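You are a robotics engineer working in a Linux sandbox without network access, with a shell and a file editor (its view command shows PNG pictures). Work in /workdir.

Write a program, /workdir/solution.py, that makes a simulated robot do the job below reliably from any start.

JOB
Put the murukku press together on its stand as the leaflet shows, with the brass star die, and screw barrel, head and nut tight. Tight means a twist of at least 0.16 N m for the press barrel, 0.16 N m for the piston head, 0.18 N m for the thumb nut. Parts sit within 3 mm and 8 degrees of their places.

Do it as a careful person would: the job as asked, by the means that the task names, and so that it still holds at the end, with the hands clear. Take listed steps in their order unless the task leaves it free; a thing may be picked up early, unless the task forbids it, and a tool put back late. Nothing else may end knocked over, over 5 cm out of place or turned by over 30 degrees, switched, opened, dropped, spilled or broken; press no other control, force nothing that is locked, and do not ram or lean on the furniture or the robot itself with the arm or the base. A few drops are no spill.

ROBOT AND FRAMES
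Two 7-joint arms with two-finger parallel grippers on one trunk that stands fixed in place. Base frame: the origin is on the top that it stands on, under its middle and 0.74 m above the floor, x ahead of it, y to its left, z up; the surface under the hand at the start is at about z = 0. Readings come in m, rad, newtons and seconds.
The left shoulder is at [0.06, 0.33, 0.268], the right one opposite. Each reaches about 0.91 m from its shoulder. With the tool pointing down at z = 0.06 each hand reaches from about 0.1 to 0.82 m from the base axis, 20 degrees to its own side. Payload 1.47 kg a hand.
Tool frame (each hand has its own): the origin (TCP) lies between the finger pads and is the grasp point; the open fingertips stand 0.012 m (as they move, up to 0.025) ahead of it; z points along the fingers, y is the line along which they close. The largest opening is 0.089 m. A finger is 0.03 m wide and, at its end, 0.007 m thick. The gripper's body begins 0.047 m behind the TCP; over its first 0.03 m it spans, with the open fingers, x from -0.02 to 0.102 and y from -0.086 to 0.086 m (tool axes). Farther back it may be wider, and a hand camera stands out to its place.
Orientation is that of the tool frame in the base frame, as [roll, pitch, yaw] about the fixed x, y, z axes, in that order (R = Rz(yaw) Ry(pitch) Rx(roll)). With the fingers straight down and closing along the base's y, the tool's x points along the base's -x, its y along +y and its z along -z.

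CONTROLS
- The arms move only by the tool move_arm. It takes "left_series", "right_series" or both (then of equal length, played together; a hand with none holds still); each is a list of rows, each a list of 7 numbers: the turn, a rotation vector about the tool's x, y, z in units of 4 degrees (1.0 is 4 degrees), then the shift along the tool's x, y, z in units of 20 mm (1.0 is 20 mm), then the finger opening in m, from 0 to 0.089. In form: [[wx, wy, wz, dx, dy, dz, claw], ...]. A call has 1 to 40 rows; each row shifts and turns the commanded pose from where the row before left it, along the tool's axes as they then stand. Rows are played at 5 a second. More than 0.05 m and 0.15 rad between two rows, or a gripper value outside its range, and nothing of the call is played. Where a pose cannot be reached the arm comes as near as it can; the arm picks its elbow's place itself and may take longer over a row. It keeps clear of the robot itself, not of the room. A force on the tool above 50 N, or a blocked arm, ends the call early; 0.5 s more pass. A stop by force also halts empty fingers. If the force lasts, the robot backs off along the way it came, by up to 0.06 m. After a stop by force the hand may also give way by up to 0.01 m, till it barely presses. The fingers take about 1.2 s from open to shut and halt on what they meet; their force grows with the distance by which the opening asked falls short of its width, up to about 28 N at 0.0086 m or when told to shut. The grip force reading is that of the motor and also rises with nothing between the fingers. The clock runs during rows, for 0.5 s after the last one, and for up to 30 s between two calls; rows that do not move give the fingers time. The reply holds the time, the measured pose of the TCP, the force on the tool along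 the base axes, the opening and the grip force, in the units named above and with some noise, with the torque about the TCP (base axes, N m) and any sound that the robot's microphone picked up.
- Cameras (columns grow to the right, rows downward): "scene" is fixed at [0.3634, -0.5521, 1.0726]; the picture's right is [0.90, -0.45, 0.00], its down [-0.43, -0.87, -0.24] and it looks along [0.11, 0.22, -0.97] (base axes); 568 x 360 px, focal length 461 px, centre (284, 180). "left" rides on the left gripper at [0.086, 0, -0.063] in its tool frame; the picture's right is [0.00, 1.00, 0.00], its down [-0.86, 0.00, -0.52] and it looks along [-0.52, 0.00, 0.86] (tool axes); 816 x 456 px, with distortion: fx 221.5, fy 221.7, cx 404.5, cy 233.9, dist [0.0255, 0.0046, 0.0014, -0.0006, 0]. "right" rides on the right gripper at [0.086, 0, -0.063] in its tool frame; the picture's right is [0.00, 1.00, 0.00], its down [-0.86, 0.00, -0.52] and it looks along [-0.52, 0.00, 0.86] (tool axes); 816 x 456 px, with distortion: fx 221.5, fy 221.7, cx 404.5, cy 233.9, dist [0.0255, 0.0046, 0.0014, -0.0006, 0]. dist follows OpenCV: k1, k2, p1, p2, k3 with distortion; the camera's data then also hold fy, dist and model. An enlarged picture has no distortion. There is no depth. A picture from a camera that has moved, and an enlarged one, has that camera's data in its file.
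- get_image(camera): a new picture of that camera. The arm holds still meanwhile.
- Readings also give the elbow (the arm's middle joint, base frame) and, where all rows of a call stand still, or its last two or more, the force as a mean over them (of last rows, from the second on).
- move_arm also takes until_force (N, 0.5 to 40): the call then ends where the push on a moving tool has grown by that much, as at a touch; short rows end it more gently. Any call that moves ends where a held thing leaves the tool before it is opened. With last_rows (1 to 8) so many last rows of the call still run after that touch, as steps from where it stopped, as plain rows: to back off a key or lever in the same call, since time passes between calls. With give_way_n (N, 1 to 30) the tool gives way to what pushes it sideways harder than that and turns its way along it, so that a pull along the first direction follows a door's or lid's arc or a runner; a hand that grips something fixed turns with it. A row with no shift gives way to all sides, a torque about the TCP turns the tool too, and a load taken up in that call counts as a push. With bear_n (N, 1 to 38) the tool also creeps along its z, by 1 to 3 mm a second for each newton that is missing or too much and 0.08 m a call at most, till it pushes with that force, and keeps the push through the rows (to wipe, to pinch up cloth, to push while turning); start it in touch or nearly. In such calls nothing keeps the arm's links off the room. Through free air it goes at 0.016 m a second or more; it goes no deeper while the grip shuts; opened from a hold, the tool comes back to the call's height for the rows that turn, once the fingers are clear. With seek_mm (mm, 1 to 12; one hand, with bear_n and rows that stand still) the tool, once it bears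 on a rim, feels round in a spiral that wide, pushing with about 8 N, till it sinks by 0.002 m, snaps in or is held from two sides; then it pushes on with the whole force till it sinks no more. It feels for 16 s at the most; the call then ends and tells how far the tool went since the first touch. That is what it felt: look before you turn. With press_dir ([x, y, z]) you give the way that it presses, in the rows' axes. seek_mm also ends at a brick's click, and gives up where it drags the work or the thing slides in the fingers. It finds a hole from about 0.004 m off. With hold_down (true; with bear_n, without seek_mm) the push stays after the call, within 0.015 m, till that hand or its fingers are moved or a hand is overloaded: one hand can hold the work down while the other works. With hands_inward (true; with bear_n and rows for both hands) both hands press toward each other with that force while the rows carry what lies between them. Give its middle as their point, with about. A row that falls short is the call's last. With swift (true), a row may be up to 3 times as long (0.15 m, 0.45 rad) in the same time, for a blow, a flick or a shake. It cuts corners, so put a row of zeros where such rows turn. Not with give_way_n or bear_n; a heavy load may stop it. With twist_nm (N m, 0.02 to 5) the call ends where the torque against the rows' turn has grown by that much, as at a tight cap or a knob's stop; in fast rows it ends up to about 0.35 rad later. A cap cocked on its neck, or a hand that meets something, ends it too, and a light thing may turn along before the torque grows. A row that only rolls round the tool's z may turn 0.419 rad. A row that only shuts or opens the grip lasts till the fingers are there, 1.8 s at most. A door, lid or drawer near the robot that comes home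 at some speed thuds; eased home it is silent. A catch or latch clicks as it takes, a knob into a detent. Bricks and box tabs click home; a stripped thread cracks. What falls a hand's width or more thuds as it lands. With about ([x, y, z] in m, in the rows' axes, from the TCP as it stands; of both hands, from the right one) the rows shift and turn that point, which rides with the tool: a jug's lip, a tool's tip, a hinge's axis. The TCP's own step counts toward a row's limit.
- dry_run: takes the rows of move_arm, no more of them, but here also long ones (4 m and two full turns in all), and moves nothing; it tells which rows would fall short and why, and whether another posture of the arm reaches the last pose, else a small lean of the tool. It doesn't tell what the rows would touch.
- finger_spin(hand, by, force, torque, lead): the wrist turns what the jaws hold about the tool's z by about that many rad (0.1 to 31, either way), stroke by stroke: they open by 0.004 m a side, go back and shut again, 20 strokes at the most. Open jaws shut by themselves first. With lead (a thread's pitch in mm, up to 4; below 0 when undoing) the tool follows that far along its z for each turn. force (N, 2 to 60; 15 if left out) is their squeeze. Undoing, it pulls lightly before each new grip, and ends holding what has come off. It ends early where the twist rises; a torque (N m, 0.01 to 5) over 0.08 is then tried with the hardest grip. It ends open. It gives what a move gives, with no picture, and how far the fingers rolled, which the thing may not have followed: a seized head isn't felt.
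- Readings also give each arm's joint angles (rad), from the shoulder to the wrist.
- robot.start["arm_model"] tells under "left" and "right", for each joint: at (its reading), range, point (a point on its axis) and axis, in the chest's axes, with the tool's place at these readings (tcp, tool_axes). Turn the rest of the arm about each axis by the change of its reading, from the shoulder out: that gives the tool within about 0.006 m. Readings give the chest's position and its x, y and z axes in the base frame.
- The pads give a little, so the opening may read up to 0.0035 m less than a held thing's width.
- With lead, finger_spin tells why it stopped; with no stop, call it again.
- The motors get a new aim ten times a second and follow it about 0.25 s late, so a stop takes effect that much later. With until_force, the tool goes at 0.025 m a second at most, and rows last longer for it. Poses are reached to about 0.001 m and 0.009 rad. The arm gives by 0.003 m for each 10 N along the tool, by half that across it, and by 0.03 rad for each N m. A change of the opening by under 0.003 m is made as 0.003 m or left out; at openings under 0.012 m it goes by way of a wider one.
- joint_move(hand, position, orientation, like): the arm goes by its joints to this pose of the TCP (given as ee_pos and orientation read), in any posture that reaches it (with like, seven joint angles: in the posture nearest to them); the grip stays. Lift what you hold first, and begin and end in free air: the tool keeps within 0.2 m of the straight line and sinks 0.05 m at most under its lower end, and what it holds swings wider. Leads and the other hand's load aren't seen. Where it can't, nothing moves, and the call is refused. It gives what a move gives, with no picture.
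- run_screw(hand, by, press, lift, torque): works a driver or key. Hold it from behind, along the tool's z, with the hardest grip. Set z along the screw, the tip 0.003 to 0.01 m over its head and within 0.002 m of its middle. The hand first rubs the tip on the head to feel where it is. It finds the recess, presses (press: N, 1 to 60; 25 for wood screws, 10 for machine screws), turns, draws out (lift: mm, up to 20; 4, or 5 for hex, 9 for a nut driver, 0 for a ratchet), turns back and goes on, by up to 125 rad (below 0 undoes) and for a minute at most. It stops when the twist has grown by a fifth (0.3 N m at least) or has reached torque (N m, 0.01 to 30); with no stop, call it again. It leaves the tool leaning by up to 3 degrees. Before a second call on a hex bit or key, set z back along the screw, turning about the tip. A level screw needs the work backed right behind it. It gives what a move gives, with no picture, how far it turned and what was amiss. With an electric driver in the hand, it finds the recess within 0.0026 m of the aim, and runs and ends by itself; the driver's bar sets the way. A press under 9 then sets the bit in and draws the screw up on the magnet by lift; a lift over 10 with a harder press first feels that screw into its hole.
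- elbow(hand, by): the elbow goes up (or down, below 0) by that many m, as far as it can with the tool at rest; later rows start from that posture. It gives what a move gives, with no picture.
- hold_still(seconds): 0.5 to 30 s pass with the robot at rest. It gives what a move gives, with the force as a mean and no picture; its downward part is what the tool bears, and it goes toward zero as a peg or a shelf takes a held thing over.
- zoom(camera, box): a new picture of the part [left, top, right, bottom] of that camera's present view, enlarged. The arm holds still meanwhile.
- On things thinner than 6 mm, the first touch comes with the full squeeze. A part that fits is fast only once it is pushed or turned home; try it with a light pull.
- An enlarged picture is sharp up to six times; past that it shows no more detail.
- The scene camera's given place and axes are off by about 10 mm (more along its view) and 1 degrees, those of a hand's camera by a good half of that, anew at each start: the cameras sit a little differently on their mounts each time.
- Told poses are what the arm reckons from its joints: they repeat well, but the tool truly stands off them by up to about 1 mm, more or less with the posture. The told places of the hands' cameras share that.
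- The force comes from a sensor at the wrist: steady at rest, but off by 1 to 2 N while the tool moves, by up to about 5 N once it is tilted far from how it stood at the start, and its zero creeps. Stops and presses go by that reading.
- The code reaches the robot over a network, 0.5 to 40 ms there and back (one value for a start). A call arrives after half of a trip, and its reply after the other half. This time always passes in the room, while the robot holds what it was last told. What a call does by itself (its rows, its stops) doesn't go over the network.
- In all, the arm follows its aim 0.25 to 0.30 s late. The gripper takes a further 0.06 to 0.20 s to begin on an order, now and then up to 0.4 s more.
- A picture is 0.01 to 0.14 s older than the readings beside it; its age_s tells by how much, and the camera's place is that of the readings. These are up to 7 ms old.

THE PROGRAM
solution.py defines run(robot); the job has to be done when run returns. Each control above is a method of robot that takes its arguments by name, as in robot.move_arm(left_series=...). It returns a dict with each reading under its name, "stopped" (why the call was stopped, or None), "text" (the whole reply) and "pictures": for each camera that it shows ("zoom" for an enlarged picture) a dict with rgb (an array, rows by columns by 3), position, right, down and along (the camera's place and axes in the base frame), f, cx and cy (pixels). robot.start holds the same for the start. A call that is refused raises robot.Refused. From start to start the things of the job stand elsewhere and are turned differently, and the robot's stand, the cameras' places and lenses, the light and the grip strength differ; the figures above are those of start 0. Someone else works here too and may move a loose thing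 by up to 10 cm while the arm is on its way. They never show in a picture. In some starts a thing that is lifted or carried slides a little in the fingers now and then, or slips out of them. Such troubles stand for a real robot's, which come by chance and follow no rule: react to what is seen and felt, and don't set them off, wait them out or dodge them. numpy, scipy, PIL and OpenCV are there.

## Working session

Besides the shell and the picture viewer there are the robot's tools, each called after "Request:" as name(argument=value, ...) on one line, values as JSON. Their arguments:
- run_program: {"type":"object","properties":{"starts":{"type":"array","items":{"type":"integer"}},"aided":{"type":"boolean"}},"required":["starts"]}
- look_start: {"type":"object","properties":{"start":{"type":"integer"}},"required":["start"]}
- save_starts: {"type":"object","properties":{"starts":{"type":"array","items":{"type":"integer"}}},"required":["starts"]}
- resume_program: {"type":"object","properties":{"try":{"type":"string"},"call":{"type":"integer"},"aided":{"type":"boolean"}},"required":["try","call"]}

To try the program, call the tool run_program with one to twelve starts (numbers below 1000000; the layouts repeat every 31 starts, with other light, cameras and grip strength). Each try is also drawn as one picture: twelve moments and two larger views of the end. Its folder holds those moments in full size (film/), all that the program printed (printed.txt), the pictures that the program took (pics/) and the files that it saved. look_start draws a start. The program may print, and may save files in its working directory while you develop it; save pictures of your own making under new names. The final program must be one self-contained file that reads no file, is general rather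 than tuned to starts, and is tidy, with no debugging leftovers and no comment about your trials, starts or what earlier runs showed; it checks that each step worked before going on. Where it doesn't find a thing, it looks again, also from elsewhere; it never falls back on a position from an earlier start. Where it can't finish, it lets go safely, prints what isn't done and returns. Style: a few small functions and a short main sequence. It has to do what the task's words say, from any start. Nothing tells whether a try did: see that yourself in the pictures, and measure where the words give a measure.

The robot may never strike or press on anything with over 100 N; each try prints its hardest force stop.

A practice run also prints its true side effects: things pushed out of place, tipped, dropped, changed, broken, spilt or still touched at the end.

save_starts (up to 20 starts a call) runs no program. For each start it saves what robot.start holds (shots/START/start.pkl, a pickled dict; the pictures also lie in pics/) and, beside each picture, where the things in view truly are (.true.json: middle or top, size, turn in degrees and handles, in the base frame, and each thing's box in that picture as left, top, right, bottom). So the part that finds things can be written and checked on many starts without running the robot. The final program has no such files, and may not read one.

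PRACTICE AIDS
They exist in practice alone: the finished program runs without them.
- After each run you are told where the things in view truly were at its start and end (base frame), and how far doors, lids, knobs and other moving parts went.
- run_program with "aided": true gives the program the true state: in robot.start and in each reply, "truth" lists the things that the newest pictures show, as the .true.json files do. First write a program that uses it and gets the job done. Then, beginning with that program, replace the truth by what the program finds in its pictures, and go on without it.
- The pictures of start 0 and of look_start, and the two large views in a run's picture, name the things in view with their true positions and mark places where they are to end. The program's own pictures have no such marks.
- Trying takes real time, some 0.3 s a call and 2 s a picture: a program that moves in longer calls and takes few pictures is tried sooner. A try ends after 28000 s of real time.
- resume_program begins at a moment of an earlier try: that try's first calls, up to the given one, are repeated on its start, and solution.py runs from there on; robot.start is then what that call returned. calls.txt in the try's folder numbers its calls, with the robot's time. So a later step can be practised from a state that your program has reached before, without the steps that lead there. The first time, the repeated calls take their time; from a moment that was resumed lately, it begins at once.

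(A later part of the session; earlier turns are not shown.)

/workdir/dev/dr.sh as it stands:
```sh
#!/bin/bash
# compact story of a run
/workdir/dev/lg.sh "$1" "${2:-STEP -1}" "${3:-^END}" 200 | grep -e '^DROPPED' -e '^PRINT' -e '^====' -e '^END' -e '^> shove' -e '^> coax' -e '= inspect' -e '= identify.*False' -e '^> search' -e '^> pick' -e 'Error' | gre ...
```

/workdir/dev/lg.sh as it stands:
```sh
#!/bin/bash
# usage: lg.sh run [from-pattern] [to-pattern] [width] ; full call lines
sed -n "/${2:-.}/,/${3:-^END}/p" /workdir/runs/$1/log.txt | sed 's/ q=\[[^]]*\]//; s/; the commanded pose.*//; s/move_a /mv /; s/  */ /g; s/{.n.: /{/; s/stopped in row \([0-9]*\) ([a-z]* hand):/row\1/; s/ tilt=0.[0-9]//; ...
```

Request:
run_program(starts=[46,47,48,50,52,53], aided=true)

```text
start 46: the program ran to its end; ended at 1166 s after 579 calls; force stops 0; side effects: none; picture: runs/038_start46/film.png
truly, at the start (base frame, m): press stand middle [0.176, -0.03, 0.011], turned 25.0 degrees; die ring middle [0.311, 0.315, 0.02], turned 112.0 degrees; star die middle [0.232, 0.324, 0.022], turned -95.0 degrees; crank middle [0.218, -0.222, 0.035], turned 4.0 degrees; washer middle [0.254, -0.343, 0.023], turned -90.0 degrees; press barrel middle [0.373, 0.405, 0.037], turned 158.0 degrees; piston head middle [0.399, -0.266, 0.04], turned 173.0 degrees; thumb nut middle [0.28, -0.387, 0.019], turned 29.0 degrees; murukku press leaflet middle [0.539, 0.025, 0.133], turned -89.0 degrees; crank board middle [0.309, -0.283, 0.011], turned -90.0 degrees; ribbon die middle [0.226, 0.244, 0.022], turned -95.0 degrees; die board middle [0.282, 0.32, 0.011], turned -95.0 degrees; sev die middle [0.239, 0.403, 0.022], turned -95.0 degrees
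truly, at the end (base frame, m): press stand middle [0.176, -0.031, 0.011], turned 22.0 degrees; die ring middle [0.175, -0.03, 0.025], turned -49.0 degrees; crank middle [0.2, -0.051, 0.165], turned -42.0 degrees; press barrel middle [0.175, -0.03, 0.07], turned -121.0 degrees; piston head middle [0.175, -0.03, 0.1], turned 141.0 degrees; thumb nut middle [0.175, -0.03, 0.164], turned -146.0 degrees
The press is put together and tight.

start 47: the program ran to its end; ended at 1237 s after 601 calls; force stops 0; side effects: none; picture: runs/038_start47/film.png
truly, at the start (base frame, m): press stand middle [0.182, -0.019, 0.011], turned 108.0 degrees; die ring middle [0.321, 0.182, 0.019], turned -135.0 degrees; star die middle [0.208, 0.293, 0.022], turned -80.0 degrees; crank middle [0.336, -0.31, 0.035], turned -10.0 degrees; washer middle [0.261, -0.367, 0.023], turned -85.0 degrees; press barrel middle [0.327, 0.374, 0.037], turned -73.0 degrees; piston head middle [0.249, -0.114, 0.028], turned -21.0 degrees; thumb nut middle [0.347, -0.424, 0.007], turned 17.0 degrees; murukku press leaflet middle [0.547, 0.024, 0.133], turned -89.0 degrees; crank board middle [0.311, -0.302, 0.011], turned -85.0 degrees; ribbon die middle [0.222, 0.214, 0.022], turned -80.0 degrees; die board middle [0.257, 0.302, 0.011], turned -80.0 degrees
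truly, at the end (base frame, m): press stand middle [0.184, -0.016, 0.011], turned 104.0 degrees; die ring middle [0.184, -0.015, 0.025], turned 69.0 degrees; star die middle [0.185, -0.015, 0.021], turned -132.0 degrees; crank middle [0.209, -0.036, 0.165], turned -39.0 degrees; washer middle [0.184, -0.015, 0.155], turned 29.0 degrees; press barrel middle [0.184, -0.015, 0.07], turned 84.0 degrees; piston head middle [0.184, -0.015, 0.1], turned -37.0 degrees; thumb nut middle [0.184, -0.015, 0.164], turned -114.0 degrees
The press is put together and tight.

start 48: the program ran to its end; ended at 1080 s after 515 calls; force stops 0; side effects: none; picture: runs/038_start48/film.png
truly, at the start (base frame, m): press stand middle [0.325, 0.23, 0.011], turned 52.0 degrees; die ring middle [0.346, 0.382, 0.02], turned -88.0 degrees; star die middle [0.253, 0.475, 0.022], turned -88.0 degrees; crank middle [0.358, -0.289, 0.023], turned 146.0 degrees; washer middle [0.297, -0.209, 0.023], turned -91.0 degrees; press barrel middle [0.35, 0.559, 0.037], turned -96.0 degrees; piston head middle [0.276, -0.091, 0.038], turned 168.0 degrees; thumb nut middle [0.373, -0.154, 0.019], turned 40.0 degrees; die board middle [0.303, 0.477, 0.011], turned -88.0 degrees; murukku press leaflet middle [0.59, 0.181, 0.133], turned -93.0 degrees; crank board middle [0.354, -0.151, 0.011], turned -91.0 degrees; sev die middle [0.25, 0.555, 0.022], turned -88.0 degrees
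truly, at the end (base frame, m): press stand middle [0.33, 0.23, 0.011], turned 47.0 degrees; die ring middle [0.331, 0.23, 0.025], turned 145.0 degrees; crank middle [0.356, 0.21, 0.165], turned -39.0 degrees; washer middle [0.331, 0.231, 0.155], turned -84.0 degrees; press barrel middle [0.331, 0.23, 0.07], turned 13.0 degrees; piston head middle [0.331, 0.23, 0.1], turned 54.0 degrees; thumb nut middle [0.331, 0.23, 0.164], turned -28.0 degrees
The press is put together and tight.

start 50: the program ran to its end; ended at 1147 s after 559 calls; force stops 0; side effects: none; picture: runs/038_start50/film.png
truly, at the start (base frame, m): press stand middle [0.484, -0.339, 0.011], turned -157.0 degrees; die ring middle [0.357, -0.128, 0.02], turned -10.0 degrees; star die middle [0.219, -0.142, 0.022], turned -29.0 degrees; crank middle [0.565, -0.473, 0.035], turned -1.0 degrees; washer middle [0.704, -0.543, 0.023], turned -44.0 degrees; press barrel middle [0.251, -0.019, 0.037], turned -67.0 degrees; piston head middle [0.836, -0.492, 0.03], turned -50.0 degrees; thumb nut middle [0.713, -0.464, 0.019], turned -63.0 degrees; murukku press leaflet middle [0.667, -0.104, 0.133], turned -46.0 degrees; ribbon die middle [0.289, -0.181, 0.022], turned -29.0 degrees; die board middle [0.243, -0.099, 0.011], turned -29.0 degrees; crank board middle [0.699, -0.462, 0.011], turned -44.0 degrees; sev die middle [0.149, -0.103, 0.022], turned -29.0 degrees
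truly, at the end (base frame, m): press stand middle [0.487, -0.34, 0.011], turned -161.0 degrees; die ring middle [0.486, -0.341, 0.025], turned 111.0 degrees; crank middle [0.476, -0.31, 0.165], turned 108.0 degrees; washer middle [0.485, -0.341, 0.155], turned 17.0 degrees; press barrel middle [0.486, -0.341, 0.07], turned 35.0 degrees; piston head middle [0.486, -0.341, 0.1], turned 111.0 degrees; thumb nut middle [0.486, -0.341, 0.164], turned 69.0 degrees
The press is put together and tight.

start 52: the program ran to its end; ended at 1219 s after 608 calls; force stops 0; side effects: none; picture: runs/038_start52/film.png
truly, at the start (base frame, m): press stand middle [0.41, -0.227, 0.011], turned -98.0 degrees; die ring middle [0.313, -0.047, 0.02], turned -43.0 degrees; star die middle [0.173, -0.011, 0.022], turned -45.0 degrees; crank middle [0.727, -0.477, 0.035], turned 62.0 degrees; washer middle [0.63, -0.49, 0.023], turned -51.0 degrees; press barrel middle [0.273, 0.099, 0.037], turned -109.0 degrees; piston head middle [0.534, -0.374, 0.04], turned -24.0 degrees; thumb nut middle [0.692, -0.379, 0.019], turned 21.0 degrees; murukku press leaflet middle [0.584, -0.029, 0.133], turned -46.0 degrees; ribbon die middle [0.23, -0.067, 0.022], turned -45.0 degrees; die board middle [0.209, 0.025, 0.011], turned -45.0 degrees; crank board middle [0.634, -0.408, 0.011], turned -51.0 degrees; sev die middle [0.117, 0.046, 0.022], turned -45.0 degrees
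truly, at the end (base frame, m): press stand middle [0.412, -0.227, 0.011], turned -101.0 degrees; die ring middle [0.411, -0.227, 0.025], turned -102.0 degrees; crank middle [0.405, -0.259, 0.165], turned -101.0 degrees; washer middle [0.411, -0.227, 0.155], turned 5.0 degrees; press barrel middle [0.411, -0.227, 0.07], turned 114.0 degrees; piston head middle [0.411, -0.227, 0.1], turned -9.0 degrees; thumb nut middle [0.411, -0.227, 0.164], turned -28.0 degrees
The press is put together and tight.

start 53: the program ran to its end; ended at 1246 s after 602 calls; force stops 0; side effects: none; picture: runs/038_start53/film.png
truly, at the start (base frame, m): press stand middle [0.191, -0.025, 0.011], turned 115.0 degrees; die ring middle [0.355, 0.268, 0.02], turned -36.0 degrees; star die middle [0.206, 0.276, 0.022], turned -89.0 degrees; crank middle [0.235, -0.482, 0.023], turned 158.0 degrees; washer middle [0.21, -0.39, 0.023], turned -90.0 degrees; press barrel middle [0.29, 0.379, 0.037], turned -119.0 degrees; piston head middle [0.327, -0.22, 0.03], turned 17.0 degrees; thumb nut middle [0.186, -0.321, 0.019], turned 168.0 degrees; murukku press leaflet middle [0.494, -0.061, 0.133], turned -91.0 degrees; ribbon die middle [0.208, 0.196, 0.022], turned -89.0 degrees; die board middle [0.256, 0.277, 0.011], turned -89.0 degrees; crank board middle [0.265, -0.33, 0.011], turned -90.0 degrees
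truly, at the end (base frame, m): press stand middle [0.192, -0.026, 0.011], turned 110.0 degrees; die ring middle [0.192, -0.025, 0.025], turned -58.0 degrees; star die middle [0.192, -0.025, 0.021], turned -25.0 degrees; crank middle [0.217, -0.045, 0.165], turned -39.0 degrees; washer middle [0.192, -0.024, 0.155], turned 24.0 degrees; press barrel middle [0.192, -0.025, 0.07], turned -167.0 degrees; piston head middle [0.192, -0.025, 0.1], turned -36.0 degrees; thumb nut middle [0.192, -0.025, 0.164], turned 148.0 degrees
The press is put together and tight.
```

```bash
cd /workdir; for s in 46 47 48 50 52 53; do echo "== $s"; grep -e '^PRINT' -e '^END' -e 'left the tool' runs/038_start$s/log.txt | cut -c1-110; done; ls runs/038_start46; cat runs/038_start46/printed.txt
```

```text
== 46
PRINT The press is put together and tight.
END real 1202 cpu 111
== 47
PRINT The press is put together and tight.
END real 1246 cpu 119
== 48
PRINT The press is put together and tight.
END real 1130 cpu 104
== 50
PRINT The press is put together and tight.
END real 1129 cpu 104
== 52
PRINT Setback: the stand is not in clear sight.
PRINT The press is put together and tight.
END real 1135 cpu 104
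== 53
PRINT The press is put together and tight.
END real 1253 cpu 114
calls.txt
ck.pkl
film
film.png
log.txt
pics
printed.txt
shots.pkl
solution.py
start.pkl
The press is put together and tight.
```

View /workdir/runs/038_start47/film.png

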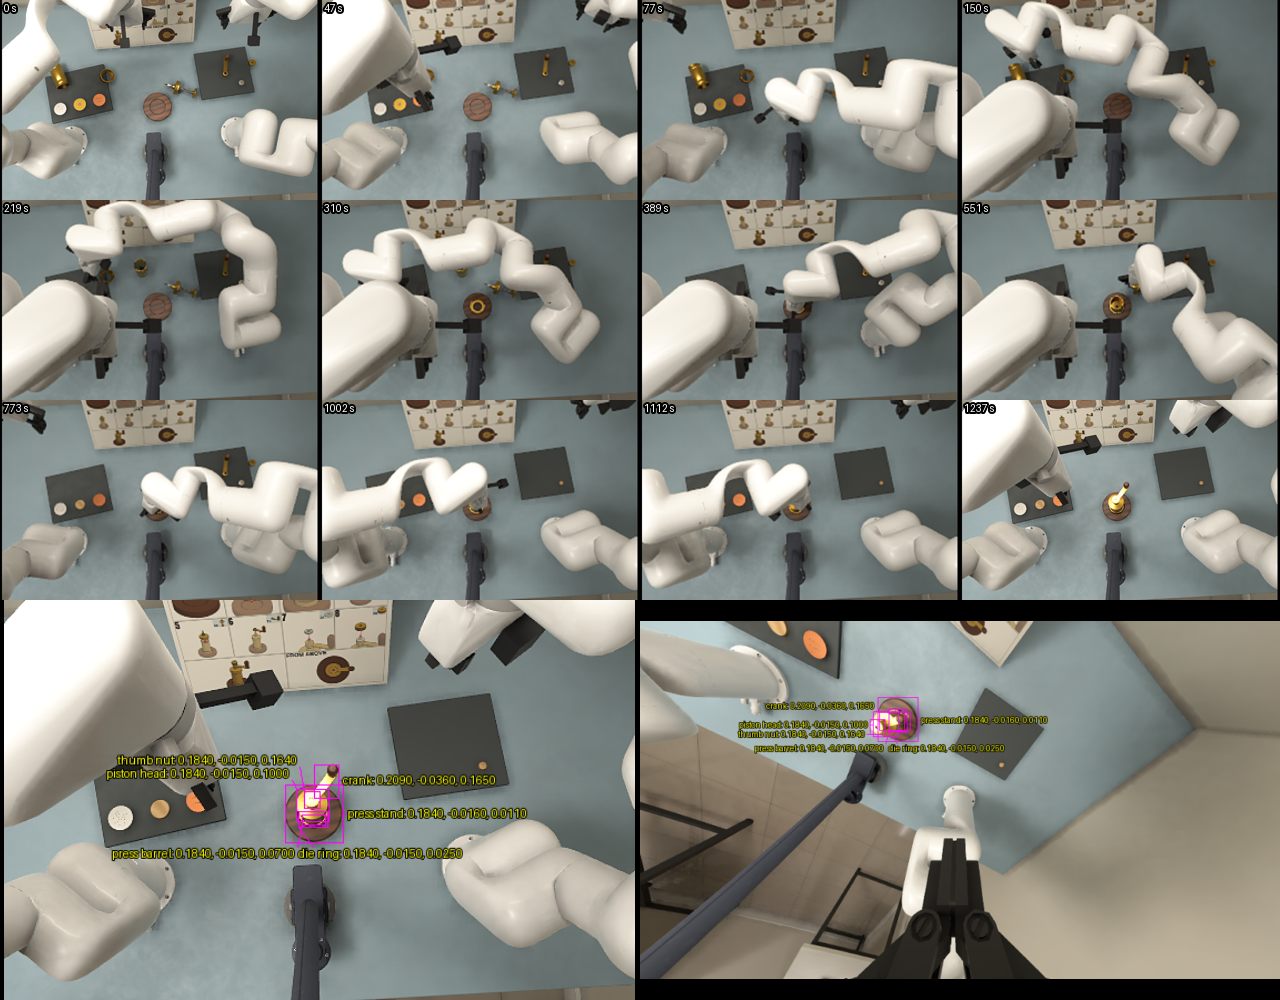

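```bash
cd /workdir; grep -n -B42 'PRINT Setback' runs/038_start52/log.txt | sed 's/ f=\[.*w=/ w=/' | grep -e fit -e '> ' -e '====' -e '= ' -e zoom | cut -c1-200; grep -A22 'PRINT Setback' runs/038_start52/log.txt | grep -e fit -e '= ' | cut -c1-200
```

```text
595-> tighten_nut nut
596-> feel_top
601-  = feel_top 0.1712 expected 0.1710
602-> gauge_stack right
603-> calibrate right
605-  #467 zoom right pic61
607-  #470 zoom right pic62
608-    fit fit_stack stand nan [0. 0. 0. 0. 0. 0.]
609-    fit fit_stack press 0.91 [ 0.      0.0003 -0.      0.      0.     -0.0193]
611-  #473 zoom right pic63
613-  #476 zoom right pic64
614-> calibrate right
616-  #479 zoom right pic65
618-  #482 zoom right pic66
619-    fit fit_stack stand nan [ 0.008  -0.0035 -0.      0.      0.      0.0526]
620-    fit fit_stack press 0.91 [ 0.0001 -0.0006 -0.      0.      0.     -0.0115]
622-  #485 zoom right pic67
624-  #488 zoom right pic68
  = fit_mounting 0.87 [-0.0029  0.0029 -0.006   0.008   0.0062 -0.0015]
    fit fit_stack stand 0.81 [-0.0003  0.0004 -0.     -0.     -0.     -0.0031]
```

Request:
run_program(starts=[55,56,57,58,60,61,63,65,66,67,70,73], aided=true)

```text
start 55: the program ran to its end; ended at 1536 s after 759 calls; force stops 0; side effects: none; picture: runs/039_start55/film.png
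truly, at the start (base frame, m): press stand middle [0.401, 0.203, 0.011], turned 13.0 degrees; die ring middle [0.45, 0.405, 0.018], turned -159.0 degrees; star die middle [0.365, 0.536, 0.022], turned -88.0 degrees; crank middle [0.337, -0.202, 0.031], turned -100.0 degrees; washer middle [0.322, -0.13, 0.023], turned -96.0 degrees; press barrel middle [0.512, 0.59, 0.037], turned 159.0 degrees; piston head middle [0.405, -0.203, 0.03], turned -87.0 degrees; thumb nut middle [0.376, -0.123, 0.019], turned -117.0 degrees; ribbon die middle [0.367, 0.456, 0.022], turned -88.0 degrees; die board middle [0.415, 0.537, 0.011], turned -88.0 degrees; sev die middle [0.363, 0.616, 0.022], turned -88.0 degrees; murukku press leaflet middle [0.634, 0.274, 0.133], turned -91.0 degrees; crank board middle [0.383, -0.076, 0.011], turned -96.0 degrees
truly, at the end (base frame, m): press stand middle [0.406, 0.206, 0.011], turned 9.0 degrees; die ring middle [0.406, 0.207, 0.025], turned 45.0 degrees; star die middle [0.406, 0.208, 0.021], turned 68.0 degrees; crank middle [0.431, 0.187, 0.165], turned -39.0 degrees; washer middle [0.406, 0.208, 0.155], turned 50.0 degrees; press barrel middle [0.406, 0.207, 0.07], turned -111.0 degrees; piston head middle [0.406, 0.207, 0.1], turned 53.0 degrees; thumb nut middle [0.406, 0.207, 0.164], turned 116.0 degrees
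The press is put together and tight.

start 56: the program ran to its end; ended at 1111 s after 553 calls; force stops 0; side effects: none; picture: runs/039_start56/film.png
truly, at the start (base frame, m): press stand middle [0.19, -0.044, 0.011], turned -1.0 degrees; die ring middle [0.314, 0.228, 0.02], turned 110.0 degrees; star die middle [0.248, 0.351, 0.022], turned -95.0 degrees; crank middle [0.238, -0.173, 0.039], turned 72.0 degrees; washer middle [0.236, -0.34, 0.023], turned -92.0 degrees; press barrel middle [0.357, 0.42, 0.037], turned -140.0 degrees; piston head middle [0.383, -0.278, 0.038], turned -36.0 degrees; thumb nut middle [0.318, -0.377, 0.019], turned 149.0 degrees; murukku press leaflet middle [0.529, 0.019, 0.133], turned -91.0 degrees; crank board middle [0.293, -0.283, 0.011], turned -92.0 degrees; ribbon die middle [0.24, 0.271, 0.022], turned -95.0 degrees; die board middle [0.298, 0.346, 0.011], turned -95.0 degrees
truly, at the end (base frame, m): press stand middle [0.19, -0.041, 0.011], turned -6.0 degrees; die ring middle [0.189, -0.041, 0.025], turned -55.0 degrees; crank middle [0.168, -0.065, 0.165], turned -133.0 degrees; washer middle [0.19, -0.041, 0.155], turned -115.0 degrees; press barrel middle [0.189, -0.041, 0.07], turned 102.0 degrees; piston head middle [0.189, -0.041, 0.1], turned 138.0 degrees; thumb nut middle [0.189, -0.041, 0.164], turned 72.0 degrees
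The press is put together and tight.

start 57: the program ran to its end; ended at 1208 s after 569 calls; force stops 0; side effects: none; picture: runs/039_start57/film.png
truly, at the start (base frame, m): press stand middle [0.41, -0.198, 0.011], turned -134.0 degrees; die ring middle [0.372, -0.072, 0.02], turned 65.0 degrees; star die middle [0.222, -0.051, 0.022], turned -55.0 degrees; crank middle [0.755, -0.47, 0.035], turned -20.0 degrees; washer middle [0.665, -0.507, 0.023], turned -53.0 degrees; press barrel middle [0.34, 0.017, 0.037], turned -157.0 degrees; piston head middle [0.668, -0.389, 0.04], turned 102.0 degrees; thumb nut middle [0.616, -0.322, 0.013], turned -151.0 degrees; murukku press leaflet middle [0.653, -0.065, 0.133], turned -44.0 degrees; ribbon die middle [0.267, -0.116, 0.022], turned -55.0 degrees; die board middle [0.263, -0.022, 0.011], turned -55.0 degrees; crank board middle [0.674, -0.426, 0.011], turned -53.0 degrees; sev die middle [0.176, 0.015, 0.022], turned -55.0 degrees
truly, at the end (base frame, m): press stand middle [0.411, -0.195, 0.011], turned -139.0 degrees; die ring middle [0.41, -0.194, 0.025], turned -154.0 degrees; crank middle [0.393, -0.167, 0.165], turned 122.0 degrees; washer middle [0.41, -0.194, 0.155], turned -131.0 degrees; press barrel middle [0.41, -0.194, 0.07], turned -73.0 degrees; piston head middle [0.41, -0.194, 0.1], turned -57.0 degrees; thumb nut middle [0.41, -0.194, 0.164], turned -28.0 degrees
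The press is put together and tight.

start 58: the program ran to its end; ended at 1217 s after 742 calls; force stops 0; side effects: none; picture: runs/039_start58/film.png
truly, at the start (base frame, m): press stand middle [0.448, -0.182, 0.011], turned -6.0 degrees; die ring middle [0.319, 0.043, 0.02], turned 123.0 degrees; star die middle [0.231, -0.033, 0.022], turned -52.0 degrees; crank middle [0.591, -0.401, 0.035], turned 128.0 degrees; washer middle [0.7, -0.497, 0.023], turned -51.0 degrees; press barrel middle [0.243, 0.105, 0.037], turned -95.0 degrees; piston head middle [0.736, -0.342, 0.04], turned -78.0 degrees; thumb nut middle [0.769, -0.469, 0.019], turned 29.0 degrees; murukku press leaflet middle [0.579, 0.031, 0.133], turned -45.0 degrees; ribbon die middle [0.281, -0.096, 0.022], turned -52.0 degrees; die board middle [0.27, -0.002, 0.011], turned -52.0 degrees; sev die middle [0.181, 0.03, 0.022], turned -52.0 degrees; crank board middle [0.705, -0.416, 0.011], turned -51.0 degrees
truly, at the end (base frame, m): press stand middle [0.45, -0.181, 0.011], turned -10.0 degrees; die ring middle [0.448, -0.181, 0.025], turned -130.0 degrees; crank middle [0.431, -0.155, 0.165], turned 123.0 degrees; washer middle [0.448, -0.182, 0.155], turned -131.0 degrees; press barrel middle [0.448, -0.181, 0.07], turned -50.0 degrees; piston head middle [0.448, -0.181, 0.1], turned 126.0 degrees; thumb nut middle [0.448, -0.181, 0.164], turned -162.0 degrees
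The press is put together and tight.

start 60: the program ran to its end; ended at 1307 s after 629 calls; force stops 0; side effects: none; picture: runs/039_start60/film.png
truly, at the start (base frame, m): press stand middle [0.477, -0.246, 0.011], turned 73.0 degrees; die ring middle [0.402, -0.016, 0.018], turned -40.0 degrees; star die middle [0.23, 0.0, 0.022], turned -46.0 degrees; crank middle [0.656, -0.312, 0.035], turned 54.0 degrees; washer middle [0.711, -0.483, 0.023], turned -34.0 degrees; press barrel middle [0.297, 0.135, 0.037], turned -123.0 degrees; piston head middle [0.708, -0.376, 0.04], turned -135.0 degrees; thumb nut middle [0.822, -0.398, 0.019], turned 170.0 degrees; murukku press leaflet middle [0.676, -0.051, 0.133], turned -47.0 degrees; ribbon die middle [0.285, -0.057, 0.022], turned -46.0 degrees; die board middle [0.266, 0.035, 0.011], turned -46.0 degrees; sev die middle [0.174, 0.058, 0.022], turned -46.0 degrees
truly, at the end (base frame, m): press stand middle [0.479, -0.244, 0.011], turned 68.0 degrees; die ring middle [0.479, -0.243, 0.025], turned 127.0 degrees; crank middle [0.468, -0.213, 0.165], turned 111.0 degrees; washer middle [0.479, -0.244, 0.155], turned -110.0 degrees; press barrel middle [0.479, -0.243, 0.07], turned 126.0 degrees; piston head middle [0.479, -0.243, 0.1], turned 113.0 degrees; thumb nut middle [0.479, -0.243, 0.164], turned -12.0 degrees
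The press is put together and tight.

start 61: the program ran to its end; ended at 1123 s after 544 calls; force stops 0; side effects: none; picture: runs/039_start61/film.png
truly, at the start (base frame, m): press stand middle [0.464, -0.219, 0.011], turned 155.0 degrees; die ring middle [0.357, 0.085, 0.02], turned -100.0 degrees; star die middle [0.24, -0.001, 0.022], turned -46.0 degrees; crank middle [0.597, -0.377, 0.035], turned -56.0 degrees; washer middle [0.655, -0.462, 0.023], turned -56.0 degrees; press barrel middle [0.293, 0.148, 0.037], turned -40.0 degrees; piston head middle [0.668, -0.334, 0.04], turned -15.0 degrees; thumb nut middle [0.767, -0.417, 0.019], turned -28.0 degrees; murukku press leaflet middle [0.647, -0.032, 0.133], turned -45.0 degrees; ribbon die middle [0.296, -0.059, 0.022], turned -46.0 degrees; die board middle [0.277, 0.033, 0.011], turned -46.0 degrees; sev die middle [0.185, 0.057, 0.022], turned -46.0 degrees; crank board middle [0.667, -0.381, 0.011], turned -56.0 degrees
truly, at the end (base frame, m): press stand middle [0.465, -0.219, 0.011], turned 150.0 degrees; die ring middle [0.463, -0.219, 0.025], turned -58.0 degrees; crank middle [0.444, -0.193, 0.165], turned 126.0 degrees; washer middle [0.463, -0.22, 0.155], turned 61.0 degrees; press barrel middle [0.463, -0.219, 0.07], turned 136.0 degrees; piston head middle [0.463, -0.219, 0.1], turned 128.0 degrees; thumb nut middle [0.463, -0.219, 0.164], turned 57.0 degrees
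The press is put together and tight.

start 63: the program ran to its end; ended at 1122 s after 553 calls; force stops 0; side effects: none; picture: runs/039_start63/film.png
truly, at the start (base frame, m): press stand middle [0.342, 0.235, 0.011], turned 3.0 degrees; die ring middle [0.612, 0.236, 0.02], turned -133.0 degrees; star die middle [0.583, 0.345, 0.022], turned -133.0 degrees; crank middle [0.177, 0.003, 0.035], turned -127.0 degrees; washer middle [0.127, -0.087, 0.023], turned -137.0 degrees; press barrel middle [0.721, 0.255, 0.034], turned -73.0 degrees; piston head middle [0.208, -0.097, 0.04], turned 42.0 degrees; thumb nut middle [0.119, -0.163, 0.013], turned -55.0 degrees; murukku press leaflet middle [0.569, -0.046, 0.133], turned -135.0 degrees; ribbon die middle [0.528, 0.286, 0.022], turned -133.0 degrees; sev die middle [0.637, 0.404, 0.022], turned -133.0 degrees; die board middle [0.619, 0.311, 0.011], turned -133.0 degrees; crank board middle [0.209, -0.086, 0.011], turned -137.0 degrees
truly, at the end (base frame, m): press stand middle [0.342, 0.234, 0.011], turned -1.0 degrees; die ring middle [0.341, 0.235, 0.025], turned 120.0 degrees; star die middle [0.341, 0.234, 0.021], turned 100.0 degrees; crank middle [0.373, 0.23, 0.165], turned -8.0 degrees; press barrel middle [0.341, 0.235, 0.07], turned 168.0 degrees; piston head middle [0.341, 0.235, 0.1], turned -6.0 degrees; thumb nut middle [0.341, 0.235, 0.164], turned -175.0 degrees
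The press is put together and tight.

start 65: the program ran to its end; ended at 1210 s after 597 calls; force stops 0; side effects: none; picture: runs/039_start65/film.png
truly, at the start (base frame, m): press stand middle [0.329, 0.222, 0.011], turned -137.0 degrees; die ring middle [0.457, 0.6, 0.016], turned -116.0 degrees; star die middle [0.315, 0.47, 0.022], turned -90.0 degrees; crank middle [0.32, -0.065, 0.035], turned 167.0 degrees; washer middle [0.245, -0.113, 0.023], turned -105.0 degrees; press barrel middle [0.39, 0.484, 0.037], turned 56.0 degrees; piston head middle [0.346, -0.183, 0.038], turned -122.0 degrees; thumb nut middle [0.317, -0.274, 0.007], turned -52.0 degrees; murukku press leaflet middle [0.58, 0.221, 0.133], turned -90.0 degrees; die board middle [0.365, 0.47, 0.011], turned -90.0 degrees; ribbon die middle [0.315, 0.39, 0.022], turned -90.0 degrees; sev die middle [0.315, 0.55, 0.022], turned -90.0 degrees; crank board middle [0.314, -0.07, 0.011], turned -105.0 degrees
truly, at the end (base frame, m): press stand middle [0.333, 0.224, 0.011], turned -140.0 degrees; die ring middle [0.332, 0.225, 0.025], turned 131.0 degrees; star die middle [0.332, 0.225, 0.021], turned 162.0 degrees; crank middle [0.33, 0.257, 0.165], turned 94.0 degrees; washer middle [0.332, 0.225, 0.155], turned -137.0 degrees; press barrel middle [0.332, 0.225, 0.07], turned -85.0 degrees; piston head middle [0.332, 0.225, 0.1], turned -85.0 degrees; thumb nut middle [0.332, 0.225, 0.164], turned -113.0 degrees
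The press is put together and tight.

start 66: the program ran to its end; ended at 1182 s after 578 calls; force stops 0; side effects: none; picture: runs/039_start66/film.png
truly, at the start (base frame, m): press stand middle [0.188, 0.013, 0.011], turned 161.0 degrees; die ring middle [0.304, 0.222, 0.02], turned 103.0 degrees; star die middle [0.217, 0.343, 0.022], turned -94.0 degrees; crank middle [0.245, -0.198, 0.035], turned 75.0 degrees; washer middle [0.239, -0.34, 0.023], turned -91.0 degrees; press barrel middle [0.297, 0.42, 0.037], turned -82.0 degrees; piston head middle [0.317, -0.304, 0.04], turned 148.0 degrees; thumb nut middle [0.309, -0.402, 0.01], turned -40.0 degrees; murukku press leaflet middle [0.542, 0.029, 0.133], turned -93.0 degrees; crank board middle [0.295, -0.281, 0.011], turned -91.0 degrees; ribbon die middle [0.212, 0.263, 0.022], turned -94.0 degrees; die board middle [0.267, 0.339, 0.011], turned -94.0 degrees
truly, at the end (base frame, m): press stand middle [0.189, 0.011, 0.011], turned 156.0 degrees; die ring middle [0.19, 0.012, 0.025], turned -102.0 degrees; crank middle [0.214, -0.009, 0.165], turned -42.0 degrees; washer middle [0.19, 0.013, 0.155], turned 41.0 degrees; press barrel middle [0.19, 0.012, 0.07], turned -1.0 degrees; piston head middle [0.19, 0.012, 0.1], turned -41.0 degrees; thumb nut middle [0.19, 0.012, 0.164], turned 71.0 degrees
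The press is put together and tight.

start 67: the program ran to its end; ended at 1293 s after 647 calls; force stops 0; side effects: none; picture: runs/039_start67/film.png
truly, at the start (base frame, m): press stand middle [0.277, -0.088, 0.011], turned 77.0 degrees; die ring middle [0.409, 0.215, 0.02], turned -117.0 degrees; star die middle [0.261, 0.24, 0.022], turned -86.0 degrees; crank middle [0.337, -0.444, 0.035], turned 127.0 degrees; press barrel middle [0.337, 0.347, 0.037], turned -119.0 degrees; piston head middle [0.263, -0.289, 0.04], turned 18.0 degrees; thumb nut middle [0.315, -0.53, 0.007], turned 41.0 degrees; murukku press leaflet middle [0.525, -0.117, 0.133], turned -92.0 degrees; crank board middle [0.267, -0.372, 0.011], turned -90.0 degrees; ribbon die middle [0.266, 0.16, 0.022], turned -86.0 degrees; die board middle [0.311, 0.243, 0.011], turned -86.0 degrees
truly, at the end (base frame, m): press stand middle [0.279, -0.089, 0.011], turned 72.0 degrees; die ring middle [0.278, -0.088, 0.025], turned -43.0 degrees; crank middle [0.284, -0.056, 0.165], turned 80.0 degrees; washer middle [0.278, -0.088, 0.155], turned 175.0 degrees; press barrel middle [0.278, -0.088, 0.07], turned -124.0 degrees; piston head middle [0.278, -0.088, 0.1], turned 81.0 degrees; thumb nut middle [0.278, -0.088, 0.164], turned -152.0 degrees
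The press is put together and tight.

start 70: the program ran to its end; ended at 1266 s after 609 calls; force stops 0; side effects: none; picture: runs/039_start70/film.png
truly, at the start (base frame, m): press stand middle [0.431, -0.338, 0.011], turned -15.0 degrees; die ring middle [0.201, 0.046, 0.02], turned 147.0 degrees; star die middle [0.19, -0.11, 0.022], turned -52.0 degrees; crank middle [0.834, -0.521, 0.031], turned -36.0 degrees; washer middle [0.705, -0.559, 0.023], turned -40.0 degrees; press barrel middle [0.379, -0.144, 0.034], turned -60.0 degrees; piston head middle [0.653, -0.407, 0.04], turned 29.0 degrees; thumb nut middle [0.644, -0.486, 0.019], turned 131.0 degrees; murukku press leaflet middle [0.597, -0.044, 0.133], turned -42.0 degrees; ribbon die middle [0.239, -0.173, 0.022], turned -52.0 degrees; die board middle [0.229, -0.079, 0.011], turned -52.0 degrees; sev die middle [0.14, -0.047, 0.022], turned -52.0 degrees; crank board middle [0.694, -0.479, 0.011], turned -40.0 degrees
truly, at the end (base frame, m): press stand middle [0.434, -0.336, 0.011], turned -20.0 degrees; die ring middle [0.433, -0.336, 0.025], turned 130.0 degrees; crank middle [0.44, -0.304, 0.165], turned 78.0 degrees; washer middle [0.433, -0.336, 0.155], turned 3.0 degrees; press barrel middle [0.433, -0.336, 0.07], turned 96.0 degrees; piston head middle [0.433, -0.336, 0.1], turned 171.0 degrees; thumb nut middle [0.433, -0.336, 0.164], turned -169.0 degrees
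The press is put together and tight.

start 73: the program ran to its end; ended at 1289 s after 633 calls; force stops 0; side effects: none; picture: runs/039_start73/film.png
truly, at the start (base frame, m): press stand middle [0.33, 0.184, 0.011], turned 172.0 degrees; die ring middle [0.549, 0.24, 0.018], turned -77.0 degrees; star die middle [0.54, 0.404, 0.022], turned -123.0 degrees; crank middle [0.156, 0.071, 0.035], turned -3.0 degrees; washer middle [0.085, -0.071, 0.023], turned -135.0 degrees; press barrel middle [0.662, 0.366, 0.037], turned 161.0 degrees; piston head middle [0.364, 0.108, 0.028], turned 23.0 degrees; thumb nut middle [0.1, -0.181, 0.007], turned 38.0 degrees; murukku press leaflet middle [0.535, -0.017, 0.133], turned -137.0 degrees; ribbon die middle [0.497, 0.336, 0.022], turned -123.0 degrees; sev die middle [0.583, 0.471, 0.022], turned -123.0 degrees; die board middle [0.582, 0.377, 0.011], turned -123.0 degrees; crank board middle [0.166, -0.067, 0.011], turned -135.0 degrees
truly, at the end (base frame, m): press stand middle [0.332, 0.183, 0.011], turned 168.0 degrees; die ring middle [0.332, 0.183, 0.025], turned 175.0 degrees; star die middle [0.332, 0.183, 0.021], turned 79.0 degrees; crank middle [0.343, 0.153, 0.165], turned -70.0 degrees; washer middle [0.332, 0.184, 0.155], turned 167.0 degrees; press barrel middle [0.332, 0.183, 0.07], turned 121.0 degrees; piston head middle [0.332, 0.183, 0.1], turned -158.0 degrees; thumb nut middle [0.332, 0.183, 0.164], turned -70.0 degrees
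The press is put together and tight.
```

```bash
cd /workdir; for d in runs/039_*; do echo "== ${d##*_} $(grep '^END' $d/log.txt) $(grep -e '^PRINT Setb' $d/log.txt | sed 's/PRINT Setback://; s/the . .* arm was stopped.*left the tool.*/DROP/; s/the [a-z]* arm was stopped.*left the tool.*/DROP;/' | tr -d '\n' | cut -c1-400)"; done; dev/dr.sh 039_start58 'STEP -1' END 300 | tail -9; dev/lg.sh 039_start58 'STEP 4' END 150 | grep -e '^>' -e '= ' -e '====' | uniq -c | sort -rn | head -8
```

```text
== start55 END real 2205 cpu 155  the barrel has been moved. the thread of the barrel has not taken.
== start56 END real 1681 cpu 109 
== start57 END real 1879 cpu 116  the fingers have missed the ring.
== start58 END real 1922 cpu 119  the right arm fell short.
== start60 END real 1961 cpu 133  DROP;
== start61 END real 1769 cpu 109  DROP;
== start63 END real 1789 cpu 103 
== start65 END real 1853 cpu 107 
== start66 END real 1822 cpu 105 
== start67 END real 1962 cpu 111  DROP;
== start70 END real 1929 cpu 128  DROP;
== start73 END real 1962 cpu 136 
STEP -1 call 212;  insp barrel [.241 .104 .037 ] tilt 89.8 true [.243 .105 .037] tilt 90; Pl
STEP 0 ring in the stand call 251;  insp ring [.318 .042 .02 ] tilt .0 true [.319 .043 .02] tilt 0; Pr
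STEP 1 star die in the ring call 287;  insp star die [.230 -.033 .022] tilt .0 true [.231 -.033 .022] tilt 0; Pr
STEP 2 barrel screwed in call 313;  insp barrel [.359 -.325 .047] tilt .0 true [.36 -.325 .048] tilt 0; Pr
STEP 3 head screwed on call 393;  insp head [.735 -.342 .040] tilt 84.7 true [.736 -.342 .04] tilt 84; Pr;  insp head [.450 -.353 .065] tilt .0 true [.451 -.354 .065] tilt 0; Pr
STEP 4 crank on the square call 502;  insp crank [.591 -.402 .035 ] tilt .0 true [.591 -.401 .035] tilt 0; Pr
STEP 5 washer on the stud call 540;  insp washer [.699 -.497 .022] tilt .0 true [.7 -.497 .023] tilt 0; Pr
STEP 6 nut screwed on call 573;  insp nut [.769 -.469 .019 ] tilt .0 true [.769 -.469 .019] tilt 0; Pr;  insp nut [.449 -.364 .007 ] tilt .0 true [.45 -.364 .007] tilt 0; Pr; PRINT The press is put together and tight.; END

      4  = foot_height 0.1661
      4  = foot_height 0.1659
      4  = foot_height 0.1658
      4  = foot_height 0.1657
      4  = foot_height 0.1656
      4  = foot_height 0.1653
      4  = foot_height 0.1651
      4  = foot_height 0.1649
```

```bash
cd /workdir; grep -il -e crack -e strip runs/03[589]*/log.txt; grep -ho -e 'sound[^|]*' -e 'heard[^|]*' runs/03[89]*/log.txt | cut -c1-80 | sort | uniq -c | sort -rn | head; dev/lg.sh 039_start56 '> tighten_under_palm barrel' 'STEP 3' 230 | grep -e twist -e palm;  dev/lg.sh 039_start56 '> tighten_nut' 'END' 230 | grep -e twist
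```

```text
> tighten_under_palm barrel
 #219 mv r {40, twist_nm: 0.24, bear_n: 14} t=448 p=[0.1908 -0.0436 0.0713] yaw=-50 f=[-0.3 -0.7 1.2] tq=[0.03 0. -0.03] w=0.0564 g=26 head pan, tilt: [0.016, 1.093] | row5 the torque grew by the amount asked
 #225 mv r {40, twist_nm: 0.24, bear_n: 14} t=457 p=[0.1908 -0.0434 0.0724] yaw=-47 f=[0.5 -1.2 0.9] tq=[0.07 -0.01 -0.05] w=0.0552 g=27 head pan, tilt: [0.016, 1.093] | row5 the torque grew by the amount asked
 #533 mv r {40, twist_nm: 0.25} t=1065 p=[0.1929 -0.0408 0.1856] yaw=175 f=[0.7 -1.8 1.4] tq=[0.1 0.02 -0.01] w=0.0273 g=28 head pan, tilt: [0.016, 1.093] | row25 the torque grew by the amount asked
 #538 mv r {40, twist_nm: 0.25} t=1083 p=[0.1917 -0.0411 0.1871] yaw=140 f=[-0.2 -2.5 1.3] tq=[-0.09 0. 0.17] w=0.0273 g=28 head pan, tilt: [0.016, 1.093]
 #543 mv r {40, twist_nm: 0.25} t=1097 p=[0.1926 -0.0409 0.1855] yaw=171 f=[0. -1.5 1.1] tq=[0.05 0.01 0. ] w=0.0276 g=28 head pan, tilt: [0.016, 1.093] | row27 the torque grew by the amount asked
```

```bash
cd /workdir; dev/dr.sh 039_start55 'STEP -1' 'STEP 3' 700; dev/dr.sh 039_start57 'STEP 0' 'STEP 1' 500; dev/lg.sh 039_start57 '> pick ring' 'Setback' 160 | head -12; grep -B8 -A1 'TROUBLE in.*fell short' runs/039_start58/log.txt | sed 's/ f=\[.*w=/ w=/' | cut -c1-420 | head -14
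```

```text
STEP -1 call 38;  insp barrel [.512 .589 .037] tilt 9.1 true [.512 .59 .037] tilt 90; Pl;  the barrel has been moved.;  insp barrel [.456 .570 .038] tilt 9.5 true [.457 .57 .037] tilt 90; Pl
STEP 0 ring in the stand call 71;  insp ring [.450 .405 .018] tilt 21.0 true [.45 .405 .018] tilt 21; Pl;  insp ring [.445 .334 .008 ] tilt .0 true [.445 .335 .008] tilt 0; Pl
STEP 1 star die in the ring call 124;  insp star die [.365 .535 .022] tilt .0 true [.365 .536 .022] tilt 0; Pl
STEP 2 barrel screwed in call 152;  insp barrel [.246 .143 .047] tilt .0 true [.246 .143 .048] tilt 180; Pl;  the thread of the barrel has not taken.;  insp barrel [.401 .203 .068] tilt 18.0 true [.401 .203 .07] tilt 180; Pl;  insp barrel [.232 .099 .025] tilt 9.0 true [.234 .1 .025] tilt 90; Pr;  insp barrel [.237 .135 .047] tilt .0 true [.237 .135 .048] tilt 0; Pl
STEP 3 head screwed on call 361


STEP 0 ring in the stand call 82;  insp ring [.371 -.072 .02 ] tilt .0 true [.372 -.072 .02] tilt 0; Pr;  the fingers have missed the ring.;  noid;  insp ring False lost true [.312 -.059 .02] tilt 0; S;  insp ring [.312 -.059 .02 ] tilt .0 true [.312 -.059 .02] tilt 0; Pr
STEP 1 star die in the ring call 143

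> pick ring right
 #100 mv r {5} t=215 p=[0.373 -0.072 0.1107] yaw=-133 f=[-0.7 0. 0.4] tq=[-0.01 -0.11 0. ] w=0.0720 g=0 
> last_look ring right
 fit last_look ring 0.95 [-0.0008 -0.0004 0. -0. 0. -0.038 ]
 #102 mv r {1} t=216 p=[0.3728 -0.072 0.0813] yaw=-133 f=[-0.4 -0.5 0.5] tq=[0.08 -0.05 0.01] w=0.0720 g=0 
 #103 mv r {14, until_force: 6} t=219 p=[0.3736 -0.0714 0.0459] yaw=-133 f=[-0.4 -0.2 2.1] tq=[0.04 -0.02 0.01] w=0.0720 g=1 row14 FORCE
 #104 mv r {1} t=220 p=[0.3735 -0.0714 0.0459] yaw=-133 f=[0. -0.1 2. ] tq=[0.05 -0.03 0. ] w=0.0720 g=1 
 #105 mv r {5} t=222 p=[0.3724 -0.0724 0.116 ] yaw=-133 f=[-0.3 -0.2 0.2] tq=[0.03 -0.04 0.01] w=0.0720 g=0 
< TROUBLE in pick ring : the fingers have missed the ring
PRINT Setback: the fingers have missed the ring.
> pick ring right
 #127 mv r {23} t=259 p=[0.3124 -0.0599 0.1094] yaw=-134 f=[-0.3 -0.1 0.4] tq=[0.02 -0.06 0.01] w=0.0720 g=0 
  #78 dry right right hand would fall short: row 4, 6 (row 4: the arm would meet the other arm; short by 0.02 m and 0.105 rad; no clear posture reaches the last pose from here; it does with the tool turned by [0.07, -0.244, 0.0] rad about the base axes)
  #79 dry right right hand would fall short: row 4, 6 (row 4: the arm would meet the other arm; short by 0.02 m and 0.105 rad; no clear posture reaches the last pose from here; it does with the tool turned by [0.07, -0.244, 0.0] rad about the base axes)
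  #80 dry right right hand would fall short: row 4, 6 (row 4: the arm would meet the other arm; short by 0.02 m and 0.105 rad; no clear posture reaches the last pose from here; it does with the tool turned by [0.07, -0.244, 0.0] rad about the base axes)
  #81 dry right right hand would fall short: row 5, 6, 7 (row 5: the arm would meet the other arm; short by 0.011 m and 0.07 rad; no clear posture reaches the last pose from here; it does with the tool turned by [0.07, -0.244, 0.0] rad about the base axes)
  #82 dry right right hand would fall short: row 3, 5, 6 (row 3: the arm would meet the other arm; short by 0.02 m and 0.105 rad; no clear posture reaches the last pose from here; it does with the tool turned by [0.07, -0.244, 0.0] rad about the base axes)
  #83 dry right right hand would fall short: row 3, 5, 6 (row 3: the arm would meet the other arm; short by 0.02 m and 0.105 rad; no clear posture reaches the last pose from here; it does with the tool turned by [0.07, -0.244, 0.0] rad about the base axes)
  #84 dry right right hand would fall short: row 2, 3, 4, 5, 6 (row 2: the arm would meet the other arm; short by 0.01 m and 0.052 rad; no clear posture reaches the last pose from here; it does with the tool turned by [0.07, -0.244, 0.0] rad about the base axes)
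  #86 move_a r {'n': 12} t=25 p=[0.1648 0.0545 0.2699] tilt=3.2 yaw=119 w=0.0889 g=0 q=[ 1.5 -0.3 -0.1  2.2 -0.1  1.2  2.4] right hand out of reach, approached as far as the arm can: row 9 (row 9: the arm would meet the other arm; short by 0.004 m and 0.052 rad)
< TROUBLE in survey : the right arm fell short
PRINT Setback: the right arm fell short.
```

```bash
cd /workdir; dev/lg.sh 039_start56 '> tighten_nut' 'END' 150 | sed 's/head pan.*|//; s/head pan.*//' | sed -n '/until_force: 6/,/stop_stead/p'; for d in runs/03[89]_*; do echo -n "${d##*start}: "; sed -n '/> tighten_under_palm barrel/,$p' $d/log.txt | grep -e 'twist_nm.: 0.2' -e '^> tighten' | sed 's/.*stopped in row \([0-9]*\).*/\1/; s/^> tighten.* \([a-z]*\)$/| \1/; s/.*tq=\[ *[^ ]* *[^ ]* *\([^] ]*\).*/full(\1)/' | tr '\n' ' '; echo; done
```

```text
 #531 mv r {14, until_force: 6} t=1055 p=[0.1926 -0.0404 0.1856] yaw=-135 f=[0.5 -0.5 1.2] tq=[0.06 0.08 0.01] w=0.0405 g=0 
 #532 mv r {1} t=1056 p=[0.1927 -0.0406 0.1855] yaw=-135 f=[1.2 -1.2 1.1] tq=[0.07 0.07 0. ] w=0.0279 g=28 
 #533 mv r {40, twist_nm: 0.25} t=1065 p=[0.1929 -0.0408 0.1856] yaw=175 f=[0.7 -1.8 1.4] tq=[0.1 0.02 -0.01] w=0.0273 g=28 
 #534 mv r {1} t=1066 p=[0.1929 -0.0408 0.1856] yaw=175 f=[0.3 -0.5 1.2] tq=[0.07 0.06 0.01] w=0.0405 g=0 
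 #535 mv r {1} t=1067 p=[0.192 -0.0408 0.1868] yaw=175 f=[0.4 -0.4 1. ] tq=[0.05 0.07 0.01] w=0.0405 g=0 
 #536 mv r {4} t=1068 p=[0.1919 -0.0408 0.187 ] yaw=-135 f=[0.3 -0.4 1.3] tq=[0.06 0.05 0.01] w=0.0405 g=0 
 #537 mv r {1} t=1070 p=[0.1919 -0.0408 0.187 ] yaw=-135 f=[0.8 -0.9 1.2] tq=[0.08 0.06 0.02] w=0.0279 g=29 
 #538 mv r {40, twist_nm: 0.25} t=1083 p=[0.1917 -0.0411 0.1871] yaw=140 f=[-0.2 -2.5 1.3] tq=[-0.09 0. 0.17] w=0.0273 g=28 
 #539 mv r {1} t=1084 p=[0.1917 -0.0409 0.1871] yaw=139 f=[0.3 -0.4 1.1] tq=[0.05 0.05 0.01] w=0.0405 g=0 
 #540 mv r {1} t=1085 p=[0.1925 -0.0411 0.1857] yaw=139 f=[0.3 -0.4 1. ] tq=[0.04 0.05 0.01] w=0.0405 g=0 
 #541 mv r {5} t=1086 p=[0.1925 -0.0409 0.1853] yaw=-135 f=[0.1 -0.3 1.2] tq=[0.03 0.03 0.01] w=0.0405 g=0 
 #542 mv r {1} t=1088 p=[0.1922 -0.0408 0.1856] yaw=-135 f=[-0.5 0.4 1.4] tq=[0.05 0.06 0.01] w=0.0276 g=28 
 #543 mv r {40, twist_nm: 0.25} t=1097 p=[0.1926 -0.0409 0.1855] yaw=171 f=[0. -1.5 1.1] tq=[0.05 0.01 0. ] w=0.0276 g=28 
 #544 mv r {1} t=1098 p=[0.1926 -0.0409 0.1854] yaw=171 f=[0.2 -0.3 1.2] tq=[0.04 0.04 0.01] w=0.0396 g=0 
 #545 mv r {1} t=1099 p=[0.1917 -0.0405 0.1866] yaw=171 f=[0.2 -0.4 1.1] tq=[0.05 0.04 0. ] w=0.0396 g=0 
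 #546 mv r {4} t=1100 p=[0.1916 -0.0403 0.1868] yaw=-135 f=[0.3 -0.4 1. ] tq=[0.06 0.04 0. ] w=0.0396 g=0 
 #547 mv r {3} t=1101 p=[0.1919 -0.0413 0.2262] yaw=-135 f=[0.3 -0.3 1. ] tq=[0.03 0.05 0. ] w=0.0396 g=0 
> stop_steadying left
46: | barrel 6 5 | head 6 8 | nut full(0.11) 30 10 
47: | barrel 6 5 | head 5 6 | nut full(0.11) 23 8 
48: | barrel 5 5 | head 8 5 | nut 33 31 
50: | barrel 5 5 | head 6 5 | nut full(0.1) full(0.1) 35 7 
52: | barrel 5 5 | head 8 5 | nut | nut 17 10 
53: | barrel 8 5 | head 7 5 | nut full(0.06) full(0.12) full(0.01) full(0.14) 15 12 
55: | barrel | barrel 6 5 | head 6 5 | nut full(0.12) full(0.19) 18 6 
56: | barrel 5 5 | head 5 5 | nut 25 full(0.17) 27 
57: | barrel 6 5 | head 8 5 | nut full(0.14) full(0.18) 16 34 
58: | barrel 5 5 | head 8 5 | nut full(0.11) full(0.12) 35 9 
60: | barrel 6 5 | head 8 5 | nut 31 full(0.15) full(0.16) 31 
61: | barrel 6 5 | head 6 5 | nut full(0.12) full(0.12) full(0.2) 19 5 
63: | barrel 7 5 | head 8 5 | nut full(0.13) 26 15 
65: | barrel 7 5 | head 8 5 | nut full(0.19) 24 30 
66: | barrel 6 5 | head 7 5 | nut full(0.11) full(0.14) 32 6 
67: | barrel 6 5 | head 5 5 | nut full(0.07) full(0.1) full(0.19) 13 12 
70: | barrel 5 5 | head 5 5 | nut full(0.12) full(0.15) full(0.11) 37 13 
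73: | barrel 7 5 | head 5 5 | nut 34 28 
```

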